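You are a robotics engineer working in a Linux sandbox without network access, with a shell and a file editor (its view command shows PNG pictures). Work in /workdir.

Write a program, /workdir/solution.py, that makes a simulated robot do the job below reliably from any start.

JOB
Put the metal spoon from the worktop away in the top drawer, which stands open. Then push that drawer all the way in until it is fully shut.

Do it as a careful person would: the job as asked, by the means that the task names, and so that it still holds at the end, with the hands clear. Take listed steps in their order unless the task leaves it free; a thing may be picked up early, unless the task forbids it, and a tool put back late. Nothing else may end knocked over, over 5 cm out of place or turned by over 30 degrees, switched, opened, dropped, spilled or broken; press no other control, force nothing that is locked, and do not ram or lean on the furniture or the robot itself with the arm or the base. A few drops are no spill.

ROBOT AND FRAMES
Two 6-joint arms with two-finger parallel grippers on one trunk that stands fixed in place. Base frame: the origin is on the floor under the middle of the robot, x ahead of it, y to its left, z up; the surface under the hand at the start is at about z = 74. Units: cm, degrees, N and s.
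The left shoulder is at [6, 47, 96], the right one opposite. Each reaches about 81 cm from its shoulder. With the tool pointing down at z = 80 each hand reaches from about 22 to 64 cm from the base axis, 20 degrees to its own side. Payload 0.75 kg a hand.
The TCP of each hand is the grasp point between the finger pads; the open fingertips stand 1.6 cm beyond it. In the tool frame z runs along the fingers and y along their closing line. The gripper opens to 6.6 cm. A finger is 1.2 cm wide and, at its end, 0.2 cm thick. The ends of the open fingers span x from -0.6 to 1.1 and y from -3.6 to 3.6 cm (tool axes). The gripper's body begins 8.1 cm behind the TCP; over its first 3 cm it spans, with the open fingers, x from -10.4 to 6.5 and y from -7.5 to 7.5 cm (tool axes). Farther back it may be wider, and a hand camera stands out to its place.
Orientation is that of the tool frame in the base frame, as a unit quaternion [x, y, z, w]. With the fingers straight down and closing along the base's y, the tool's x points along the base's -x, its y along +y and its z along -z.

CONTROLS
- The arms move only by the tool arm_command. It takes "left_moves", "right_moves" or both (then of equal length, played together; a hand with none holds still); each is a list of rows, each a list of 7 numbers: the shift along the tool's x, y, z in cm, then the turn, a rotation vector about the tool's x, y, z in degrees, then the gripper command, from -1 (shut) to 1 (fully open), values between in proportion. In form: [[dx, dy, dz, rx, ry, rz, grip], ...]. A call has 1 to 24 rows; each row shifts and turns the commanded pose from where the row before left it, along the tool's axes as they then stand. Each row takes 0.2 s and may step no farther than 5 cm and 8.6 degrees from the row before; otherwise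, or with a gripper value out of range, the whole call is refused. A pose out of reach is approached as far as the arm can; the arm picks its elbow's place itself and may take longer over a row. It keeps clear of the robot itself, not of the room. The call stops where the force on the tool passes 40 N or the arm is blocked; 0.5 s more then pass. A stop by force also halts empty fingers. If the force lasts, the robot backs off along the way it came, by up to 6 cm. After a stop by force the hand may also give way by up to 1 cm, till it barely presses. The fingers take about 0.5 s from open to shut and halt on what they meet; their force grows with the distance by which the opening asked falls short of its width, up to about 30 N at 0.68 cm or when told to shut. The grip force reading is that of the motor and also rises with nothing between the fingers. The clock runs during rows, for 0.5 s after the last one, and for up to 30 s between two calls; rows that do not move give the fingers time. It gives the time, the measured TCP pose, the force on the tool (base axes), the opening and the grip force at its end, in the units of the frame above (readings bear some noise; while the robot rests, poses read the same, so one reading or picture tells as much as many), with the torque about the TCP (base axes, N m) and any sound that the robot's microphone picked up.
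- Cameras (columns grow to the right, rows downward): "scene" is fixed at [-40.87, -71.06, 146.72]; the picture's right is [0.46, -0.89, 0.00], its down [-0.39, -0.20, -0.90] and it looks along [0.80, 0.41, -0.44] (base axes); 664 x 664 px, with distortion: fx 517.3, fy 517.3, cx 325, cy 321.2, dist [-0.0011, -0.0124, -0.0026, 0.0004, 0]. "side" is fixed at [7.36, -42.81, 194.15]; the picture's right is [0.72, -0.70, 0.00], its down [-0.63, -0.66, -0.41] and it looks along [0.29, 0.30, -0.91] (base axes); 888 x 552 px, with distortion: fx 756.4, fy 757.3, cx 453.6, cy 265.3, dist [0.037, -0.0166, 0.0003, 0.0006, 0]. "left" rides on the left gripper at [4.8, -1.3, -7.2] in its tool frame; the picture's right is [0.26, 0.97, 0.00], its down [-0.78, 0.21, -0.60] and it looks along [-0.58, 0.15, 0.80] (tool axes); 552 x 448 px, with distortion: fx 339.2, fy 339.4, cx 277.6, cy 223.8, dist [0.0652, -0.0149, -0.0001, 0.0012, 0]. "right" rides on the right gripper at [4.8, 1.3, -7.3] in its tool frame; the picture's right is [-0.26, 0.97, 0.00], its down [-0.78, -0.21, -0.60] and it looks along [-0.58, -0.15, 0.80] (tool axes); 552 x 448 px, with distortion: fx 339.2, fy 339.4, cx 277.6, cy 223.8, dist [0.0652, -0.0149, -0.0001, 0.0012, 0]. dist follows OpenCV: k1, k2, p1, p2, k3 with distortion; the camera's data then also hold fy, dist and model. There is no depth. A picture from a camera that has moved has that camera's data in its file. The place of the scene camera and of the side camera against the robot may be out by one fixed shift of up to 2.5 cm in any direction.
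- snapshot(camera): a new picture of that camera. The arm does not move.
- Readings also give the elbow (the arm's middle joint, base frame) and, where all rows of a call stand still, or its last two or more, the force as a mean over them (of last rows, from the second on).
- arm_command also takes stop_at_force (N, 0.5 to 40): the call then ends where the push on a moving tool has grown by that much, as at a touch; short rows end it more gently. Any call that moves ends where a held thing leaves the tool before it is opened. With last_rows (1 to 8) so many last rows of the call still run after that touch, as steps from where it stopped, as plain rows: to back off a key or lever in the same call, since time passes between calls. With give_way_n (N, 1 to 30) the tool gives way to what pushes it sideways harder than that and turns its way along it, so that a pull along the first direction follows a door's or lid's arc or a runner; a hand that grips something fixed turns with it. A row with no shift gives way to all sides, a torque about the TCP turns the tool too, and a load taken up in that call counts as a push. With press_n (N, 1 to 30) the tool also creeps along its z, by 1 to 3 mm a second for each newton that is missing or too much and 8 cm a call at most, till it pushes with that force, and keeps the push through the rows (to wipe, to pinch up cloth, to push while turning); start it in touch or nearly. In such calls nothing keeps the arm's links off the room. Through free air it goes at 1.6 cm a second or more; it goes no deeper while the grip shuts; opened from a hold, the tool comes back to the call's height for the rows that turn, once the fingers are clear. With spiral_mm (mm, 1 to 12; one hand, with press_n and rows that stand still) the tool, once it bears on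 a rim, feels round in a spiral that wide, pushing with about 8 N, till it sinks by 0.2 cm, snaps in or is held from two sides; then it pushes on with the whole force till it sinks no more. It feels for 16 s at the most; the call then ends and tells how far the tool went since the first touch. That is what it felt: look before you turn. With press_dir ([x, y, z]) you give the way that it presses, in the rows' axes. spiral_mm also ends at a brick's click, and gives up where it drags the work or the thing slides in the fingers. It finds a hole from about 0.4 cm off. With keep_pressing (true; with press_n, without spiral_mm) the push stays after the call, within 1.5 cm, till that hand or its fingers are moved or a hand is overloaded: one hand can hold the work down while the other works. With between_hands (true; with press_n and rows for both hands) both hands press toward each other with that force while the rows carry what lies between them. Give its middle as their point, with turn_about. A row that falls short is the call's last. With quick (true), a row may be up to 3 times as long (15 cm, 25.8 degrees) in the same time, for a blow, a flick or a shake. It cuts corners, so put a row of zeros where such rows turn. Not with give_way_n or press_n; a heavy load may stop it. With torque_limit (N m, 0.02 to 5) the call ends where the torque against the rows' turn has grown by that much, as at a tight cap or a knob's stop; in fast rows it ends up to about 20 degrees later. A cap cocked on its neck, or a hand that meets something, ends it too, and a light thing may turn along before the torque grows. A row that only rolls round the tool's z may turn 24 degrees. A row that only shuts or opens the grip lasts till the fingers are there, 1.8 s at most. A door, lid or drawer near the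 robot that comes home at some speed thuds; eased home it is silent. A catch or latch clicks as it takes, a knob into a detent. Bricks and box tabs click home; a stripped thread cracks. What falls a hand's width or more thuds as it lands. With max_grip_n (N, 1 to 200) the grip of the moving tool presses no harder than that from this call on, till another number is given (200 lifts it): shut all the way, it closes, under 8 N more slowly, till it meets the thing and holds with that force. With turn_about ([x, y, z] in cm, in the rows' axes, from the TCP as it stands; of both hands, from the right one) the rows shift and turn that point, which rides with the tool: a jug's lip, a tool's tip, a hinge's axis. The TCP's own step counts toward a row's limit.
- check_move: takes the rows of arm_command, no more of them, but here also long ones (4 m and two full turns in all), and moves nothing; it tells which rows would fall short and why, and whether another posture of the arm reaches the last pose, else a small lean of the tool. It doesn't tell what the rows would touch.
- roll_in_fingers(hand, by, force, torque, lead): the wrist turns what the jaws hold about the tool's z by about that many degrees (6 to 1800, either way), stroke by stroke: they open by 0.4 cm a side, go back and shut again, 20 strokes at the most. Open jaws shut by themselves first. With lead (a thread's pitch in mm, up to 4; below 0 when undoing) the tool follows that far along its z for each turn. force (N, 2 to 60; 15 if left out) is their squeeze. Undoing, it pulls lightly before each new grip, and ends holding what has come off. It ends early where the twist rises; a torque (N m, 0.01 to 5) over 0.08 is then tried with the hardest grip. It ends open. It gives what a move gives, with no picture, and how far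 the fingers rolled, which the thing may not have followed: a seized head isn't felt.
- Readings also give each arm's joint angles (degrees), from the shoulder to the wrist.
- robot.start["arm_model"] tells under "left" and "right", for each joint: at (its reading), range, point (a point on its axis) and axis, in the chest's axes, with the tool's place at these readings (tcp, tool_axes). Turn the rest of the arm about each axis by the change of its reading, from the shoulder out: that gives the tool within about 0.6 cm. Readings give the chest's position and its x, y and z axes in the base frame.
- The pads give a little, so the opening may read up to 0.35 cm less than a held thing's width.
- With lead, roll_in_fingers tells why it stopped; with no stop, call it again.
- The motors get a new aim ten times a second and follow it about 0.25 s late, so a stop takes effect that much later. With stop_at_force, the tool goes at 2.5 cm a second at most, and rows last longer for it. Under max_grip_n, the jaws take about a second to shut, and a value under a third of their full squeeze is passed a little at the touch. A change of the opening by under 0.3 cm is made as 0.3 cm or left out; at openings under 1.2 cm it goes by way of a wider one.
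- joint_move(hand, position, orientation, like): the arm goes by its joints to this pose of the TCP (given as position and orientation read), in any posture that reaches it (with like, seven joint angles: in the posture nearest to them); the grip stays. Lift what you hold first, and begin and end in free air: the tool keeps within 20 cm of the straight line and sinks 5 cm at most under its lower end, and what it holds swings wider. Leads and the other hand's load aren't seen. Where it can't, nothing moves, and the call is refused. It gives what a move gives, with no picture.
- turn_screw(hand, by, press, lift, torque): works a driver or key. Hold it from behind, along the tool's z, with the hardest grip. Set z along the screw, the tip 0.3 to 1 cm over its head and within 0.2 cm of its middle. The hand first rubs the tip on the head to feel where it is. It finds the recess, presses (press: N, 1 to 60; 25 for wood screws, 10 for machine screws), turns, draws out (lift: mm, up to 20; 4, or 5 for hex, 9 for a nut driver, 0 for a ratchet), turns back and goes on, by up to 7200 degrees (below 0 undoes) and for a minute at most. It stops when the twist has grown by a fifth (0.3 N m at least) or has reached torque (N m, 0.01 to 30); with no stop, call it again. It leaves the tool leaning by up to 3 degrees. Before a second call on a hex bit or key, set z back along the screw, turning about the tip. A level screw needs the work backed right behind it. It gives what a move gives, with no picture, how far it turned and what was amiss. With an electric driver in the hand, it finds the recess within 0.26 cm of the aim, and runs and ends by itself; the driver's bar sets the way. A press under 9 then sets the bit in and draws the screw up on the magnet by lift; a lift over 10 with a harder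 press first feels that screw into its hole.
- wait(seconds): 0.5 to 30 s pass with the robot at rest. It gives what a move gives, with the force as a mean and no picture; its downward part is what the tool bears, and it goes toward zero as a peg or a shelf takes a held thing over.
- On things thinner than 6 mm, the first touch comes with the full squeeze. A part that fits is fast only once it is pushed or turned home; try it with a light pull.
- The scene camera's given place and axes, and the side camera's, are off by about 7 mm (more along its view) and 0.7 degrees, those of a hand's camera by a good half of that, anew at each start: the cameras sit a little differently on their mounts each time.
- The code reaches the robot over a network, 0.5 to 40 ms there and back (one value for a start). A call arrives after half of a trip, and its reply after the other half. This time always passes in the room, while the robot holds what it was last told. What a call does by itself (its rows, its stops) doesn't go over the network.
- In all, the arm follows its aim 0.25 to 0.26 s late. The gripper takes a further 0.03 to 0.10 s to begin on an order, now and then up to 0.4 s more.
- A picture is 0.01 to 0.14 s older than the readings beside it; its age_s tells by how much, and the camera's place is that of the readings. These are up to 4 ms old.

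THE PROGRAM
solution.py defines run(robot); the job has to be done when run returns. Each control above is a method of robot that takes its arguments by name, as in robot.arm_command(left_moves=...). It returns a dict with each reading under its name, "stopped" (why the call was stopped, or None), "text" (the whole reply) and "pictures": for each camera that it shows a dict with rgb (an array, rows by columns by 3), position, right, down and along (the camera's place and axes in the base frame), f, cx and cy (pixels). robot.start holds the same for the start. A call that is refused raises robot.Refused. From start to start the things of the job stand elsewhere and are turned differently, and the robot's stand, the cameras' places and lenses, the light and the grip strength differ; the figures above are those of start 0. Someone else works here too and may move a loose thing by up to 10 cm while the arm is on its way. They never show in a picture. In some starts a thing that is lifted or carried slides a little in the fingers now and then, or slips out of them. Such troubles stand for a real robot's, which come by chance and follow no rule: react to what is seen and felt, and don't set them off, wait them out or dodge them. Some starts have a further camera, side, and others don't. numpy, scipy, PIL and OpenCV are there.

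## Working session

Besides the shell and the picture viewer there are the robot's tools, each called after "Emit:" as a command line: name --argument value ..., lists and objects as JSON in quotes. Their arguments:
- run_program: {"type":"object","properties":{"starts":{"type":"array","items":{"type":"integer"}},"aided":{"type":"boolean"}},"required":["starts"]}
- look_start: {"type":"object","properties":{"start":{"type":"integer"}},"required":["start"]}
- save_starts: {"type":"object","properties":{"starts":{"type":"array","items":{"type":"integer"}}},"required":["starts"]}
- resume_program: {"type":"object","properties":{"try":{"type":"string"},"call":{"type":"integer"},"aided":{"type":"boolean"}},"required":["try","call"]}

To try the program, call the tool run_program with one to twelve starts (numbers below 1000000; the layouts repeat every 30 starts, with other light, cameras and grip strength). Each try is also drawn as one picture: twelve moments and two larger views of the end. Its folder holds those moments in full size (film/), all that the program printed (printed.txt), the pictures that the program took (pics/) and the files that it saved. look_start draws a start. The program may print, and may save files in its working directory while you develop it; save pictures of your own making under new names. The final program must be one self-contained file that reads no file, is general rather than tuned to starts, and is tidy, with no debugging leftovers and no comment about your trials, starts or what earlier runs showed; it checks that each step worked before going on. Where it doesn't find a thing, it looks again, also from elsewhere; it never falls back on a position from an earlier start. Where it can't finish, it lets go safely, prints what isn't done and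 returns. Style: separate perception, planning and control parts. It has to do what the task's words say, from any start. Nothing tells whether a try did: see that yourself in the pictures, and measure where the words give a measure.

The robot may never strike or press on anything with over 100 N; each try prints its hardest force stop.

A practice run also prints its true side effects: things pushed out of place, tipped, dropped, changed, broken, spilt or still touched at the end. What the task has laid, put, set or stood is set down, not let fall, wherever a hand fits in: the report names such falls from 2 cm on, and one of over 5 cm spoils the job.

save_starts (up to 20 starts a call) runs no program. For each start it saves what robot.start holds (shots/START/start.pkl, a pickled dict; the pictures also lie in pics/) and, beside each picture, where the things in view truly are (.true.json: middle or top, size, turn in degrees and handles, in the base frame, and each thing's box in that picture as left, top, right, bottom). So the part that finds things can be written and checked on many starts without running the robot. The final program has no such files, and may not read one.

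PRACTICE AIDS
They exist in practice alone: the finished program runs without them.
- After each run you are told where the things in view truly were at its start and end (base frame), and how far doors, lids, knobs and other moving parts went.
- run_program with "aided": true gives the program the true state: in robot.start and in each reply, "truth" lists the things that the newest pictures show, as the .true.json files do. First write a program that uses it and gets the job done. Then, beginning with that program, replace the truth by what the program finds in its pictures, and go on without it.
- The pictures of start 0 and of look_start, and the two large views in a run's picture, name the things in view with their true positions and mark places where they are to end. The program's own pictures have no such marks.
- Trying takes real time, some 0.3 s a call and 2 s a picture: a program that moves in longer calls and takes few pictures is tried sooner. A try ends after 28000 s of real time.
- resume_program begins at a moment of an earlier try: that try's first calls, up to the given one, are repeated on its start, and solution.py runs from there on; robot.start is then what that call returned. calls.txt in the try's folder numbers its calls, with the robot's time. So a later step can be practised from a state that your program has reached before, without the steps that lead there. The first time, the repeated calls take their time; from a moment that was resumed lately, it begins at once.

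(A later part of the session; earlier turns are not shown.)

```bash
cd /workdir; cat > /workdir/summ.py <<'E'
import pickle,json,glob,os,sys
import numpy as np
for n in sorted(int(d) for d in os.listdir('shots')):
    s=pickle.load(open(f'shots/{n}/start.pkl','rb'))
    th={}
    for f in glob.glob(f'shots/{n}/pics/*.true.json'):
        for t in json.load(open(f))['things']: th[t['name']]=t
    print(n,list(s['pictures']),'L',s['left_position'],'R',s['right_position'],'chest',s['chest position'], 'scene',s['pictures']['scene']['position'])
    for k,t in th.items():
        print('    ',{a:b for a,b in t.items() if a!='box'})
E
python3 summ.py
```

```text
0 ['scene', 'right', 'left', 'side'] L [28.43, 5.7, 107.79] R [23.96, -78.35, 110.51] chest [-0.0, -0.03, 96.0] scene [-40.87 -71.06 146.72]
     {'name': 'spoon', 'centre': [49.6, -40.2, 91.9], 'size': [18.9, 3.9, 1.8], 'yaw': 140.0, 'tilt': 0, 'foot_top_z': [91.0, 92.8], 'handles': [[51.7, -41.8, 91.8]]}
     {'name': 'top sink unit drawer inside', 'top': [58.4, -15.3, 76.8], 'size': [46.1, 48.6], 'yaw': -135.0}
     {'name': 'top sink unit drawer', 'centre': [53.7, -10.6, 78.7], 'handles': [[36.4, 6.7, 80.5]], 'moves': 'slides', 'axis': [-0.71, 0.71, 0.0], 'now': 32.0, 'shut_open': [0.0, 47.5]}
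     {'name': 'plug', 'centre': [62.9, -88.7, 92.6], 'size': [6.8, 6.8, 2.7], 'yaw': -135.0, 'tilt': 0, 'foot_top_z': [91.2, 93.9], 'handles': [[62.9, -88.7, 93.5]]}
1 ['scene', 'right', 'left', 'side'] L [28.53, 5.49, 107.78] R [31.6, -27.43, 111.55] chest [-0.0, -0.0, 96.01] scene [ 33.56  42.31 171.44]
     {'name': 'spoon', 'centre': [48.6, -36.1, 91.9], 'size': [18.9, 3.9, 1.8], 'yaw': -168.0, 'tilt': 0, 'foot_top_z': [91.0, 92.8], 'handles': [[51.1, -35.6, 91.8]]}
     {'name': 'top sink unit drawer inside', 'top': [61.9, -11.8, 76.8], 'size': [46.1, 48.6], 'yaw': -135.0}
     {'name': 'top sink unit drawer', 'centre': [57.2, -7.1, 78.7], 'handles': [[39.9, 10.2, 80.5]], 'moves': 'slides', 'axis': [-0.71, 0.71, 0.0], 'now': 32.0, 'shut_open': [0.0, 47.5]}
2 ['scene', 'right', 'left', 'side'] L [29.23, 41.11, 110.16] R [30.71, -28.39, 110.48] chest [0.01, 0.01, 96.01] scene [-15.68 -45.74 169.31]
     {'name': 'spoon', 'centre': [41.0, -49.2, 91.9], 'size': [18.9, 3.9, 1.8], 'yaw': 123.0, 'tilt': 0, 'foot_top_z': [91.0, 92.8], 'handles': [[42.4, -51.4, 91.8]]}
     {'name': 'top sink unit drawer inside', 'top': [58.4, -15.3, 76.8], 'size': [46.1, 48.6], 'yaw': -135.0}
     {'name': 'top sink unit drawer', 'centre': [53.7, -10.6, 78.7], 'handles': [[36.4, 6.7, 80.5]], 'moves': 'slides', 'axis': [-0.71, 0.71, 0.0], 'now': 32.0, 'shut_open': [0.0, 47.5]}
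     {'name': 'tub of dish soap paste', 'centre': [64.3, -48.7, 92.7], 'size': [11.4, 11.4, 3.4], 'yaw': -135.0, 'tilt': 0, 'foot_top_z': [91.0, 94.4]}
3 ['scene', 'right', 'left', 'side'] L [29.01, 1.25, 107.72] R [38.74, -32.46, 107.98] chest [0.01, 0.02, 95.99] scene [ -89.85 -134.16  211.54]
     {'name': 'spoon', 'centre': [52.2, -36.3, 91.9], 'size': [18.9, 3.9, 1.8], 'yaw': -133.0, 'tilt': 0, 'foot_top_z': [91.0, 92.8], 'handles': [[54.0, -34.4, 91.8]]}
     {'name': 'top sink unit drawer inside', 'top': [58.4, -15.3, 76.8], 'size': [46.1, 48.6], 'yaw': -135.0}
     {'name': 'top sink unit drawer', 'centre': [53.7, -10.6, 78.7], 'handles': [[36.4, 6.7, 80.5]], 'moves': 'slides', 'axis': [-0.71, 0.71, 0.0], 'now': 32.0, 'shut_open': [0.0, 47.5]}
     {'name': 'tub of dish soap paste', 'centre': [64.6, -49.0, 92.7], 'size': [11.4, 11.4, 3.4], 'yaw': -135.0, 'tilt': 0, 'foot_top_z': [91.0, 94.4]}
     {'name': 'oven glove', 'centre': [78.7, -24.8, 92.4], 'size': [29.2, 18.0, 2.8], 'yaw': -130.0, 'tilt': 0, 'foot_top_z': [91.0, 93.8]}
4 ['scene', 'right', 'left', 'side'] L [29.01, 1.11, 107.74] R [31.22, -27.88, 114.4] chest [0.0, 0.01, 96.0] scene [ -1.1  -78.51 195.01]
     {'name': 'spoon', 'centre': [42.7, -46.5, 91.9], 'size': [18.9, 3.9, 1.8], 'yaw': 10.0, 'tilt': 0, 'foot_top_z': [91.0, 92.8], 'handles': [[40.1, -47.0, 91.8]]}
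     {'name': 'top sink unit drawer inside', 'top': [58.4, -15.3, 76.8], 'size': [46.1, 48.6], 'yaw': -135.0}
     {'name': 'top sink unit drawer', 'centre': [53.7, -10.6, 78.7], 'handles': [[36.4, 6.7, 80.5]], 'moves': 'slides', 'axis': [-0.71, 0.71, 0.0], 'now': 32.0, 'shut_open': [0.0, 47.5]}
     {'name': 'tub of dish soap paste', 'centre': [62.7, -47.2, 92.7], 'size': [11.4, 11.4, 3.4], 'yaw': -135.0, 'tilt': 0, 'foot_top_z': [91.0, 94.4]}
5 ['scene', 'right', 'left', 'side'] L [29.02, 1.44, 107.68] R [37.88, -33.84, 111.64] chest [0.01, 0.02, 95.99] scene [ 20.72 -34.93 222.35]
     {'name': 'spoon', 'centre': [48.7, -48.6, 91.9], 'size': [18.9, 3.9, 1.8], 'yaw': 6.0, 'tilt': 0, 'foot_top_z': [91.0, 92.8], 'handles': [[46.1, -48.8, 91.8]]}
     {'name': 'top sink unit drawer inside', 'top': [58.4, -15.3, 76.8], 'size': [46.1, 48.6], 'yaw': -135.0}
     {'name': 'top sink unit drawer', 'centre': [53.7, -10.6, 78.7], 'handles': [[36.4, 6.7, 80.5]], 'moves': 'slides', 'axis': [-0.71, 0.71, 0.0], 'now': 32.0, 'shut_open': [0.0, 47.5]}
     {'name': 'tub of dish soap paste', 'centre': [64.6, -54.2, 92.7], 'size': [11.4, 11.4, 3.4], 'yaw': -135.0, 'tilt': 0, 'foot_top_z': [91.0, 94.4]}
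6 ['scene', 'right', 'left', 'side'] L [28.91, 2.72, 107.73] R [35.82, -30.27, 112.12] chest [0.02, -0.01, 96.0] scene [-27.23 -77.96 176.81]
     {'name': 'spoon', 'centre': [49.6, -40.4, 91.9], 'size': [18.9, 3.9, 1.8], 'yaw': -100.0, 'tilt': 0, 'foot_top_z': [91.0, 92.8], 'handles': [[50.0, -37.8, 91.8]]}
     {'name': 'top sink unit drawer inside', 'top': [58.4, -15.3, 76.8], 'size': [46.1, 48.6], 'yaw': -135.0}
     {'name': 'top sink unit drawer', 'centre': [53.7, -10.6, 78.7], 'handles': [[36.4, 6.7, 80.5]], 'moves': 'slides', 'axis': [-0.71, 0.71, 0.0], 'now': 32.0, 'shut_open': [0.0, 47.5]}
     {'name': 'tub of dish soap paste', 'centre': [62.6, -56.1, 92.7], 'size': [11.4, 11.4, 3.4], 'yaw': -135.0, 'tilt': 0, 'foot_top_z': [91.0, 94.4]}
7 ['scene', 'right', 'left', 'side'] L [29.26, 41.16, 113.28] R [27.91, -21.89, 113.47] chest [0.02, -0.02, 95.99] scene [ -5.24 -73.49 152.05]
     {'name': 'spoon', 'centre': [45.7, -46.0, 91.9], 'size': [18.9, 3.9, 1.8], 'yaw': 140.0, 'tilt': 0, 'foot_top_z': [91.0, 92.8], 'handles': [[47.7, -47.7, 91.8]]}
     {'name': 'top sink unit drawer inside', 'top': [58.4, -15.3, 76.8], 'size': [46.1, 48.6], 'yaw': -135.0}
     {'name': 'top sink unit drawer', 'centre': [53.7, -10.6, 78.7], 'handles': [[36.4, 6.7, 80.5]], 'moves': 'slides', 'axis': [-0.71, 0.71, 0.0], 'now': 32.0, 'shut_open': [0.0, 47.5]}
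8 ['scene', 'right', 'left', 'side'] L [29.49, 0.26, 108.02] R [40.34, -35.11, 107.93] chest [-0.01, -0.01, 96.0] scene [ 32.5    7.25 187.57]
     {'name': 'spoon', 'centre': [49.8, -38.6, 91.9], 'size': [18.9, 3.9, 1.8], 'yaw': 137.0, 'tilt': 0, 'foot_top_z': [91.0, 92.8], 'handles': [[51.7, -40.4, 91.8]]}
     {'name': 'top sink unit drawer inside', 'top': [58.4, -15.3, 76.8], 'size': [46.1, 48.6], 'yaw': -135.0}
     {'name': 'top sink unit drawer', 'centre': [53.7, -10.6, 78.7], 'handles': [[36.4, 6.7, 80.5]], 'moves': 'slides', 'axis': [-0.71, 0.71, 0.0], 'now': 32.0, 'shut_open': [0.0, 47.5]}
     {'name': 'tub of dish soap paste', 'centre': [65.0, -53.8, 92.7], 'size': [11.4, 11.4, 3.4], 'yaw': -135.0, 'tilt': 0, 'foot_top_z': [91.0, 94.4]}
     {'name': 'oven glove', 'centre': [78.7, -24.8, 92.4], 'size': [29.2, 18.0, 2.8], 'yaw': -130.0, 'tilt': 0, 'foot_top_z': [91.0, 93.8]}
9 ['scene', 'right', 'left', 'side'] L [28.15, 7.25, 107.78] R [36.96, -28.62, 108.0] chest [-0.01, -0.0, 96.01] scene [ 37.51 -12.35 188.91]
     {'name': 'spoon', 'centre': [58.1, -33.5, 91.9], 'size': [18.9, 3.9, 1.8], 'yaw': 96.0, 'tilt': 0, 'foot_top_z': [91.0, 92.8], 'handles': [[58.4, -36.1, 91.8]]}
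     {'name': 'top sink unit drawer inside', 'top': [61.9, -11.8, 76.8], 'size': [46.1, 48.6], 'yaw': -135.0}
     {'name': 'top sink unit drawer', 'centre': [57.2, -7.1, 78.7], 'handles': [[39.9, 10.2, 80.5]], 'moves': 'slides', 'axis': [-0.71, 0.71, 0.0], 'now': 32.0, 'shut_open': [0.0, 47.5]}
     {'name': 'tub of dish soap paste', 'centre': [67.0, -51.7, 92.7], 'size': [11.4, 11.4, 3.4], 'yaw': -135.0, 'tilt': 0, 'foot_top_z': [91.0, 94.4]}
10 ['scene', 'right', 'left', 'side'] L [29.25, 41.1, 115.77] R [29.42, -29.79, 116.07] chest [0.02, 0.01, 96.0] scene [ -7.52 -63.86 158.87]
     {'name': 'spoon', 'centre': [48.9, -46.7, 91.9], 'size': [18.9, 3.9, 1.8], 'yaw': 61.0, 'tilt': 0, 'foot_top_z': [91.0, 92.8], 'handles': [[47.7, -49.0, 91.8]]}
     {'name': 'top sink unit drawer inside', 'top': [58.4, -15.3, 76.8], 'size': [46.1, 48.6], 'yaw': -135.0}
     {'name': 'top sink unit drawer', 'centre': [53.7, -10.6, 78.7], 'handles': [[36.4, 6.7, 80.5]], 'moves': 'slides', 'axis': [-0.71, 0.71, 0.0], 'now': 32.0, 'shut_open': [0.0, 47.5]}
11 ['scene', 'right', 'left', 'side'] L [29.01, 1.77, 107.71] R [41.08, -42.0, 111.35] chest [0.01, 0.01, 96.01] scene [-11.09 -58.15 199.14]
     {'name': 'spoon', 'centre': [55.4, -41.6, 91.9], 'size': [18.9, 3.9, 1.8], 'yaw': 113.0, 'tilt': 0, 'foot_top_z': [91.0, 92.8], 'handles': [[56.5, -44.0, 91.8]]}
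     {'name': 'top sink unit drawer inside', 'top': [58.4, -15.3, 76.8], 'size': [46.1, 48.6], 'yaw': -135.0}
     {'name': 'top sink unit drawer', 'centre': [53.7, -10.6, 78.7], 'handles': [[36.4, 6.7, 80.5]], 'moves': 'slides', 'axis': [-0.71, 0.71, 0.0], 'now': 32.0, 'shut_open': [0.0, 47.5]}
     {'name': 'tub of dish soap paste', 'centre': [69.3, -53.7, 92.7], 'size': [11.4, 11.4, 3.4], 'yaw': -135.0, 'tilt': 0, 'foot_top_z': [91.0, 94.4]}
12 ['scene', 'right', 'left', 'side'] L [28.96, 2.56, 107.68] R [34.18, -32.14, 111.61] chest [0.01, -0.02, 96.01] scene [-39.48 -52.53 185.26]
     {'name': 'spoon', 'centre': [40.5, -45.9, 91.9], 'size': [18.9, 3.9, 1.8], 'yaw': -60.0, 'tilt': 0, 'foot_top_z': [91.0, 92.8], 'handles': [[39.2, -43.6, 91.8]]}
     {'name': 'top sink unit drawer inside', 'top': [58.4, -15.3, 76.8], 'size': [46.1, 48.6], 'yaw': -135.0}
     {'name': 'top sink unit drawer', 'centre': [53.7, -10.6, 78.7], 'handles': [[36.4, 6.7, 80.5]], 'moves': 'slides', 'axis': [-0.71, 0.71, 0.0], 'now': 32.0, 'shut_open': [0.0, 47.5]}
     {'name': 'tub of dish soap paste', 'centre': [65.0, -49.4, 92.7], 'size': [11.4, 11.4, 3.4], 'yaw': -135.0, 'tilt': 0, 'foot_top_z': [91.0, 94.4]}
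13 ['scene', 'right', 'left', 'side'] L [28.78, 3.78, 107.71] R [34.74, -30.08, 107.99] chest [-0.02, 0.0, 96.01] scene [-35.61 -41.93 195.35]
     {'name': 'spoon', 'centre': [43.7, -49.4, 91.9], 'size': [18.9, 3.9, 1.8], 'yaw': -177.0, 'tilt': 0, 'foot_top_z': [91.0, 92.8], 'handles': [[46.3, -49.2, 91.8]]}
     {'name': 'top sink unit drawer inside', 'top': [58.4, -15.3, 76.8], 'size': [46.1, 48.6], 'yaw': -135.0}
     {'name': 'top sink unit drawer', 'centre': [53.7, -10.6, 78.7], 'handles': [[36.4, 6.7, 80.5]], 'moves': 'slides', 'axis': [-0.71, 0.71, 0.0], 'now': 32.0, 'shut_open': [0.0, 47.5]}
     {'name': 'tub of dish soap paste', 'centre': [64.8, -54.0, 92.7], 'size': [11.4, 11.4, 3.4], 'yaw': -135.0, 'tilt': 0, 'foot_top_z': [91.0, 94.4]}
14 ['scene', 'right', 'left', 'side'] L [29.23, 41.14, 107.66] R [36.69, -28.03, 107.97] chest [0.01, 0.01, 95.99] scene [ 12.36  54.38 162.53]
     {'name': 'spoon', 'centre': [42.2, -37.3, 91.9], 'size': [18.9, 3.9, 1.8], 'yaw': 52.0, 'tilt': 0, 'foot_top_z': [91.0, 92.8], 'handles': [[40.6, -39.3, 91.8]]}
     {'name': 'top sink unit drawer inside', 'top': [58.4, -15.3, 76.8], 'size': [46.1, 48.6], 'yaw': -135.0}
     {'name': 'top sink unit drawer', 'centre': [53.7, -10.6, 78.7], 'handles': [[36.4, 6.7, 80.5]], 'moves': 'slides', 'axis': [-0.71, 0.71, 0.0], 'now': 32.0, 'shut_open': [0.0, 47.5]}
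     {'name': 'tub of dish soap paste', 'centre': [64.1, -48.5, 92.7], 'size': [11.4, 11.4, 3.4], 'yaw': -135.0, 'tilt': 0, 'foot_top_z': [91.0, 94.4]}
     {'name': 'oven glove', 'centre': [78.7, -24.8, 92.4], 'size': [29.2, 18.0, 2.8], 'yaw': -130.0, 'tilt': 0, 'foot_top_z': [91.0, 93.8]}
15 ['scene', 'right', 'left', 'side'] L [28.55, 5.31, 107.74] R [29.07, -20.23, 113.81] chest [0.0, 0.01, 96.0] scene [-20.06 -57.76 190.61]
     {'name': 'spoon', 'centre': [52.0, -36.3, 91.9], 'size': [18.9, 3.9, 1.8], 'yaw': -22.0, 'tilt': 0, 'foot_top_z': [91.0, 92.8], 'handles': [[49.6, -35.4, 91.8]]}
     {'name': 'top sink unit drawer inside', 'top': [61.9, -11.8, 76.8], 'size': [46.1, 48.6], 'yaw': -135.0}
     {'name': 'top sink unit drawer', 'centre': [57.2, -7.1, 78.7], 'handles': [[39.9, 10.2, 80.5]], 'moves': 'slides', 'axis': [-0.71, 0.71, 0.0], 'now': 32.0, 'shut_open': [0.0, 47.5]}
16 ['scene', 'right', 'left', 'side'] L [28.68, 4.38, 107.76] R [40.52, -32.08, 107.92] chest [0.01, 0.01, 95.99] scene [ 10.44  59.61 197.77]
     {'name': 'spoon', 'centre': [54.8, -38.5, 91.9], 'size': [18.9, 3.9, 1.8], 'yaw': -114.0, 'tilt': 0, 'foot_top_z': [91.0, 92.8], 'handles': [[55.9, -36.1, 91.8]]}
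     {'name': 'top sink unit drawer inside', 'top': [61.9, -11.8, 76.8], 'size': [46.1, 48.6], 'yaw': -135.0}
     {'name': 'top sink unit drawer', 'centre': [57.2, -7.1, 78.7], 'handles': [[39.9, 10.2, 80.5]], 'moves': 'slides', 'axis': [-0.71, 0.71, 0.0], 'now': 32.0, 'shut_open': [0.0, 47.5]}
     {'name': 'tub of dish soap paste', 'centre': [67.3, -44.7, 92.7], 'size': [11.4, 11.4, 3.4], 'yaw': -135.0, 'tilt': 0, 'foot_top_z': [91.0, 94.4]}
17 ['scene', 'right', 'left', 'side'] L [28.94, 2.35, 107.73] R [36.94, -27.07, 107.99] chest [-0.0, 0.0, 96.0] scene [-18.93 -83.81 171.57]
     {'name': 'spoon', 'centre': [50.6, -39.6, 91.9], 'size': [18.9, 3.9, 1.8], 'yaw': 40.0, 'tilt': 0, 'foot_top_z': [91.0, 92.8], 'handles': [[48.6, -41.3, 91.8]]}
     {'name': 'top sink unit drawer inside', 'top': [61.9, -11.8, 76.8], 'size': [46.1, 48.6], 'yaw': -135.0}
     {'name': 'top sink unit drawer', 'centre': [57.2, -7.1, 78.7], 'handles': [[39.9, 10.2, 80.5]], 'moves': 'slides', 'axis': [-0.71, 0.71, 0.0], 'now': 32.0, 'shut_open': [0.0, 47.5]}
     {'name': 'tub of dish soap paste', 'centre': [66.1, -43.5, 92.7], 'size': [11.4, 11.4, 3.4], 'yaw': -135.0, 'tilt': 0, 'foot_top_z': [91.0, 94.4]}
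18 ['scene', 'right', 'left', 'side'] L [28.79, 3.65, 107.73] R [24.82, -77.77, 107.47] chest [0.02, 0.01, 96.0] scene [-36.68 110.96 195.55]
     {'name': 'spoon', 'centre': [54.2, -43.9, 91.9], 'size': [18.9, 3.9, 1.8], 'yaw': -102.0, 'tilt': 0, 'foot_top_z': [91.0, 92.8], 'handles': [[54.8, -41.3, 91.8]]}
     {'name': 'top sink unit drawer inside', 'top': [61.9, -11.8, 76.8], 'size': [46.1, 48.6], 'yaw': -135.0}
     {'name': 'top sink unit drawer', 'centre': [57.2, -7.1, 78.7], 'handles': [[39.9, 10.2, 80.5]], 'moves': 'slides', 'axis': [-0.71, 0.71, 0.0], 'now': 32.0, 'shut_open': [0.0, 47.5]}
     {'name': 'tap spout', 'centre': [47.9, -93.5, 118.2], 'handles': [[40.0, -85.6, 114.6]], 'moves': 'turns', 'axis': [0.0, 0.0, 1.0], 'pivot': [53.4, -99.0, 100.2], 'now': 0.0, 'shut_open': [0.0, 60.0]}
     {'name': 'tap lever', 'centre': [49.2, -103.2, 98.2], 'handles': [[48.8, -103.6, 104.8]], 'moves': 'turns', 'axis': [-0.71, -0.71, 0.0], 'pivot': [50.2, -102.3, 96.2], 'now': 0.0, 'shut_open': [0.0, 40.0]}
19 ['scene', 'right', 'left', 'side'] L [29.22, 41.08, 107.68] R [40.91, -37.93, 108.01] chest [0.01, 0.0, 95.99] scene [ 23.58  45.38 175.76]
     {'name': 'spoon', 'centre': [33.2, -48.6, 91.9], 'size': [18.9, 3.9, 1.8], 'yaw': 35.0, 'tilt': 0, 'foot_top_z': [91.0, 92.8], 'handles': [[31.0, -50.1, 91.8]]}
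     {'name': 'top sink unit drawer inside', 'top': [58.4, -15.3, 76.8], 'size': [46.1, 48.6], 'yaw': -135.0}
     {'name': 'top sink unit drawer', 'centre': [53.7, -10.6, 78.7], 'handles': [[36.4, 6.7, 80.5]], 'moves': 'slides', 'axis': [-0.71, 0.71, 0.0], 'now': 32.0, 'shut_open': [0.0, 47.5]}
     {'name': 'tub of dish soap paste', 'centre': [63.4, -55.4, 92.7], 'size': [11.4, 11.4, 3.4], 'yaw': -135.0, 'tilt': 0, 'foot_top_z': [91.0, 94.4]}
     {'name': 'oven glove', 'centre': [78.7, -24.8, 92.4], 'size': [29.2, 18.0, 2.8], 'yaw': -130.0, 'tilt': 0, 'foot_top_z': [91.0, 93.8]}
20 ['scene', 'right', 'left', 'side'] L [28.23, 6.88, 107.82] R [35.03, -22.88, 107.98] chest [0.02, 0.0, 96.01] scene [ -3.03 -68.44 197.22]
     {'name': 'spoon', 'centre': [46.8, -44.5, 91.9], 'size': [18.9, 3.9, 1.8], 'yaw': 17.0, 'tilt': 0, 'foot_top_z': [91.0, 92.8], 'handles': [[44.3, -45.3, 91.8]]}
     {'name': 'top sink unit drawer inside', 'top': [61.9, -11.8, 76.8], 'size': [46.1, 48.6], 'yaw': -135.0}
     {'name': 'top sink unit drawer', 'centre': [57.2, -7.1, 78.7], 'handles': [[39.9, 10.2, 80.5]], 'moves': 'slides', 'axis': [-0.71, 0.71, 0.0], 'now': 32.0, 'shut_open': [0.0, 47.5]}
21 ['scene', 'right', 'left', 'side'] L [28.76, 3.66, 107.7] R [23.37, -78.53, 107.49] chest [-0.0, 0.02, 95.98] scene [-136.97 -112.83  215.88]
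     {'name': 'spoon', 'centre': [53.9, -41.2, 91.9], 'size': [18.9, 3.9, 1.8], 'yaw': -82.0, 'tilt': 0, 'foot_top_z': [91.0, 92.8], 'handles': [[53.5, -38.5, 91.8]]}
     {'name': 'top sink unit drawer inside', 'top': [58.4, -15.3, 76.8], 'size': [46.1, 48.6], 'yaw': -135.0}
     {'name': 'top sink unit drawer', 'centre': [53.7, -10.6, 78.7], 'handles': [[36.4, 6.7, 80.5]], 'moves': 'slides', 'axis': [-0.71, 0.71, 0.0], 'now': 32.0, 'shut_open': [0.0, 47.5]}
     {'name': 'tap spout', 'centre': [44.4, -97.0, 118.2], 'handles': [[36.5, -89.1, 114.6]], 'moves': 'turns', 'axis': [0.0, 0.0, 1.0], 'pivot': [49.9, -102.5, 100.2], 'now': 0.0, 'shut_open': [0.0, 60.0]}
     {'name': 'plug', 'centre': [62.9, -88.7, 92.6], 'size': [6.8, 6.8, 2.7], 'yaw': -135.0, 'tilt': 0, 'foot_top_z': [91.2, 93.9], 'handles': [[62.9, -88.7, 93.5]]}
22 ['scene', 'right', 'left', 'side'] L [29.27, 41.14, 113.37] R [29.3, -29.89, 113.87] chest [0.01, -0.02, 96.0] scene [-22.41 -54.37 158.29]
     {'name': 'spoon', 'centre': [41.5, -47.2, 91.9], 'size': [18.9, 3.9, 1.8], 'yaw': -49.0, 'tilt': 0, 'foot_top_z': [91.0, 92.8], 'handles': [[39.8, -45.2, 91.8]]}
     {'name': 'top sink unit drawer inside', 'top': [58.4, -15.3, 76.8], 'size': [46.1, 48.6], 'yaw': -135.0}
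     {'name': 'top sink unit drawer', 'centre': [53.7, -10.6, 78.7], 'handles': [[36.4, 6.7, 80.5]], 'moves': 'slides', 'axis': [-0.71, 0.71, 0.0], 'now': 32.0, 'shut_open': [0.0, 47.5]}
23 ['scene', 'right', 'left', 'side'] L [28.58, 5.27, 110.35] R [29.24, -29.93, 113.03] chest [0.01, 0.02, 95.98] scene [  1.06 -47.21 166.21]
     {'name': 'spoon', 'centre': [50.6, -44.6, 91.9], 'size': [18.9, 3.9, 1.8], 'yaw': 165.0, 'tilt': 0, 'foot_top_z': [91.0, 92.8], 'handles': [[53.1, -45.3, 91.8]]}
     {'name': 'top sink unit drawer inside', 'top': [65.4, -15.3, 76.8], 'size': [46.1, 48.6], 'yaw': -135.0}
     {'name': 'top sink unit drawer', 'centre': [60.8, -10.6, 78.7], 'handles': [[43.4, 6.7, 80.5]], 'moves': 'slides', 'axis': [-0.71, 0.71, 0.0], 'now': 32.0, 'shut_open': [0.0, 47.5]}
24 ['scene', 'right', 'left', 'side'] L [28.4, 6.18, 107.81] R [29.47, -19.68, 113.72] chest [0.01, 0.01, 96.0] scene [  8.65 -68.44 152.29]
     {'name': 'spoon', 'centre': [50.2, -34.8, 91.9], 'size': [18.9, 3.9, 1.8], 'yaw': -91.0, 'tilt': 0, 'foot_top_z': [91.0, 92.8], 'handles': [[50.2, -32.2, 91.8]]}
     {'name': 'top sink unit drawer inside', 'top': [61.9, -11.8, 76.8], 'size': [46.1, 48.6], 'yaw': -135.0}
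     {'name': 'top sink unit drawer', 'centre': [57.2, -7.1, 78.7], 'handles': [[39.9, 10.2, 80.5]], 'moves': 'slides', 'axis': [-0.71, 0.71, 0.0], 'now': 32.0, 'shut_open': [0.0, 47.5]}
25 ['scene', 'right', 'left', 'side'] L [28.99, 1.95, 107.64] R [36.06, -35.85, 113.38] chest [0.01, 0.01, 95.99] scene [ -9.01 -35.14 166.95]
     {'name': 'spoon', 'centre': [51.0, -38.8, 91.9], 'size': [18.9, 3.9, 1.8], 'yaw': 63.0, 'tilt': 0, 'foot_top_z': [91.0, 92.8], 'handles': [[49.8, -41.2, 91.8]]}
     {'name': 'top sink unit drawer inside', 'top': [58.4, -15.3, 76.8], 'size': [46.1, 48.6], 'yaw': -135.0}
     {'name': 'top sink unit drawer', 'centre': [53.7, -10.6, 78.7], 'handles': [[36.4, 6.7, 80.5]], 'moves': 'slides', 'axis': [-0.71, 0.71, 0.0], 'now': 32.0, 'shut_open': [0.0, 47.5]}
     {'name': 'tub of dish soap paste', 'centre': [62.0, -56.8, 92.7], 'size': [11.4, 11.4, 3.4], 'yaw': -135.0, 'tilt': 0, 'foot_top_z': [91.0, 94.4]}
26 ['scene', 'right', 'left', 'side'] L [29.02, 1.95, 107.67] R [32.07, -26.89, 112.11] chest [-0.01, 0.0, 96.0] scene [-11.37 -44.75 159.95]
     {'name': 'spoon', 'centre': [50.6, -33.2, 91.9], 'size': [18.9, 3.9, 1.8], 'yaw': -79.0, 'tilt': 0, 'foot_top_z': [91.0, 92.8], 'handles': [[50.1, -30.6, 91.8]]}
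     {'name': 'top sink unit drawer inside', 'top': [58.4, -15.3, 76.8], 'size': [46.1, 48.6], 'yaw': -135.0}
     {'name': 'top sink unit drawer', 'centre': [53.7, -10.6, 78.7], 'handles': [[36.4, 6.7, 80.5]], 'moves': 'slides', 'axis': [-0.71, 0.71, 0.0], 'now': 32.0, 'shut_open': [0.0, 47.5]}
27 ['scene', 'right', 'left', 'side'] L [29.22, 41.16, 110.97] R [32.56, -26.25, 111.19] chest [-0.02, 0.02, 96.01] scene [ -4.57 -71.93 150.25]
     {'name': 'spoon', 'centre': [51.1, -44.2, 91.9], 'size': [18.9, 3.9, 1.8], 'yaw': -103.0, 'tilt': 0, 'foot_top_z': [91.0, 92.8], 'handles': [[51.7, -41.6, 91.8]]}
     {'name': 'top sink unit drawer inside', 'top': [58.4, -15.3, 76.8], 'size': [46.1, 48.6], 'yaw': -135.0}
     {'name': 'top sink unit drawer', 'centre': [53.7, -10.6, 78.7], 'handles': [[36.4, 6.7, 80.5]], 'moves': 'slides', 'axis': [-0.71, 0.71, 0.0], 'now': 32.0, 'shut_open': [0.0, 47.5]}
28 ['scene', 'right', 'left', 'side'] L [28.87, 3.22, 107.71] R [39.19, -33.58, 107.98] chest [0.02, 0.01, 95.99] scene [-18.15 -50.45 195.37]
     {'name': 'spoon', 'centre': [54.0, -35.2, 91.9], 'size': [18.9, 3.9, 1.8], 'yaw': 121.0, 'tilt': 0, 'foot_top_z': [91.0, 92.8], 'handles': [[55.4, -37.5, 91.8]]}
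     {'name': 'top sink unit drawer inside', 'top': [61.9, -11.8, 76.8], 'size': [46.1, 48.6], 'yaw': -135.0}
     {'name': 'top sink unit drawer', 'centre': [57.2, -7.1, 78.7], 'handles': [[39.9, 10.2, 80.5]], 'moves': 'slides', 'axis': [-0.71, 0.71, 0.0], 'now': 32.0, 'shut_open': [0.0, 47.5]}
     {'name': 'tub of dish soap paste', 'centre': [73.8, -51.2, 92.7], 'size': [11.4, 11.4, 3.4], 'yaw': -135.0, 'tilt': 0, 'foot_top_z': [91.0, 94.4]}
29 ['scene', 'right', 'left', 'side'] L [29.28, 41.12, 115.83] R [30.13, -29.07, 116.9] chest [0.01, -0.01, 96.0] scene [ -35.28 -104.85  220.33]
     {'name': 'spoon', 'centre': [47.0, -47.7, 91.9], 'size': [18.9, 3.9, 1.8], 'yaw': 6.0, 'tilt': 0, 'foot_top_z': [91.0, 92.8], 'handles': [[44.4, -48.0, 91.8]]}
     {'name': 'top sink unit drawer inside', 'top': [61.9, -18.8, 76.8], 'size': [46.1, 48.6], 'yaw': -135.0}
     {'name': 'top sink unit drawer', 'centre': [57.2, -14.2, 78.7], 'handles': [[39.9, 3.1, 80.5]], 'moves': 'slides', 'axis': [-0.71, 0.71, 0.0], 'now': 32.0, 'shut_open': [0.0, 47.5]}
```

```bash
cd /workdir; cat > mont.py <<'E'
import sys,cv2,numpy as np
def mont(files,out,cols,w,labels=None):
    ims=[]
    for i,f in enumerate(files):
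        im=cv2.imread(f) if isinstance(f,str) else f
        s=w/im.shape[1]; im=cv2.resize(im,None,fx=s,fy=s,interpolation=cv2.INTER_AREA)
        cv2.putText(im,str(labels[i]) if labels else str(i),(5,20),0,0.7,(0,0,255),2)
        ims.append(im)
    h=max(i.shape[0] for i in ims)
    rows=(len(ims)+cols-1)//cols
    M=np.zeros((rows*h,cols*w,3),np.uint8)
    for i,im in enumerate(ims):
        M[i//cols*h:i//cols*h+im.shape[0],i%cols*w:i%cols*w+im.shape[1]]=im[:,:w]
    cv2.imwrite(out,M)
E
mkdir -p v; python3 -c "
from mont import *
for cam in ['scene','side']:
  for a in (0,15):
    r=list(range(a,a+15))
    mont([f'shots/{n}/pics/000_{cam}.png' for n in r],f'v/{cam}{a}.png',5 if cam=='scene' else 4,400 if cam=='scene' else 500,r)
"
```

```text
(no output)
```

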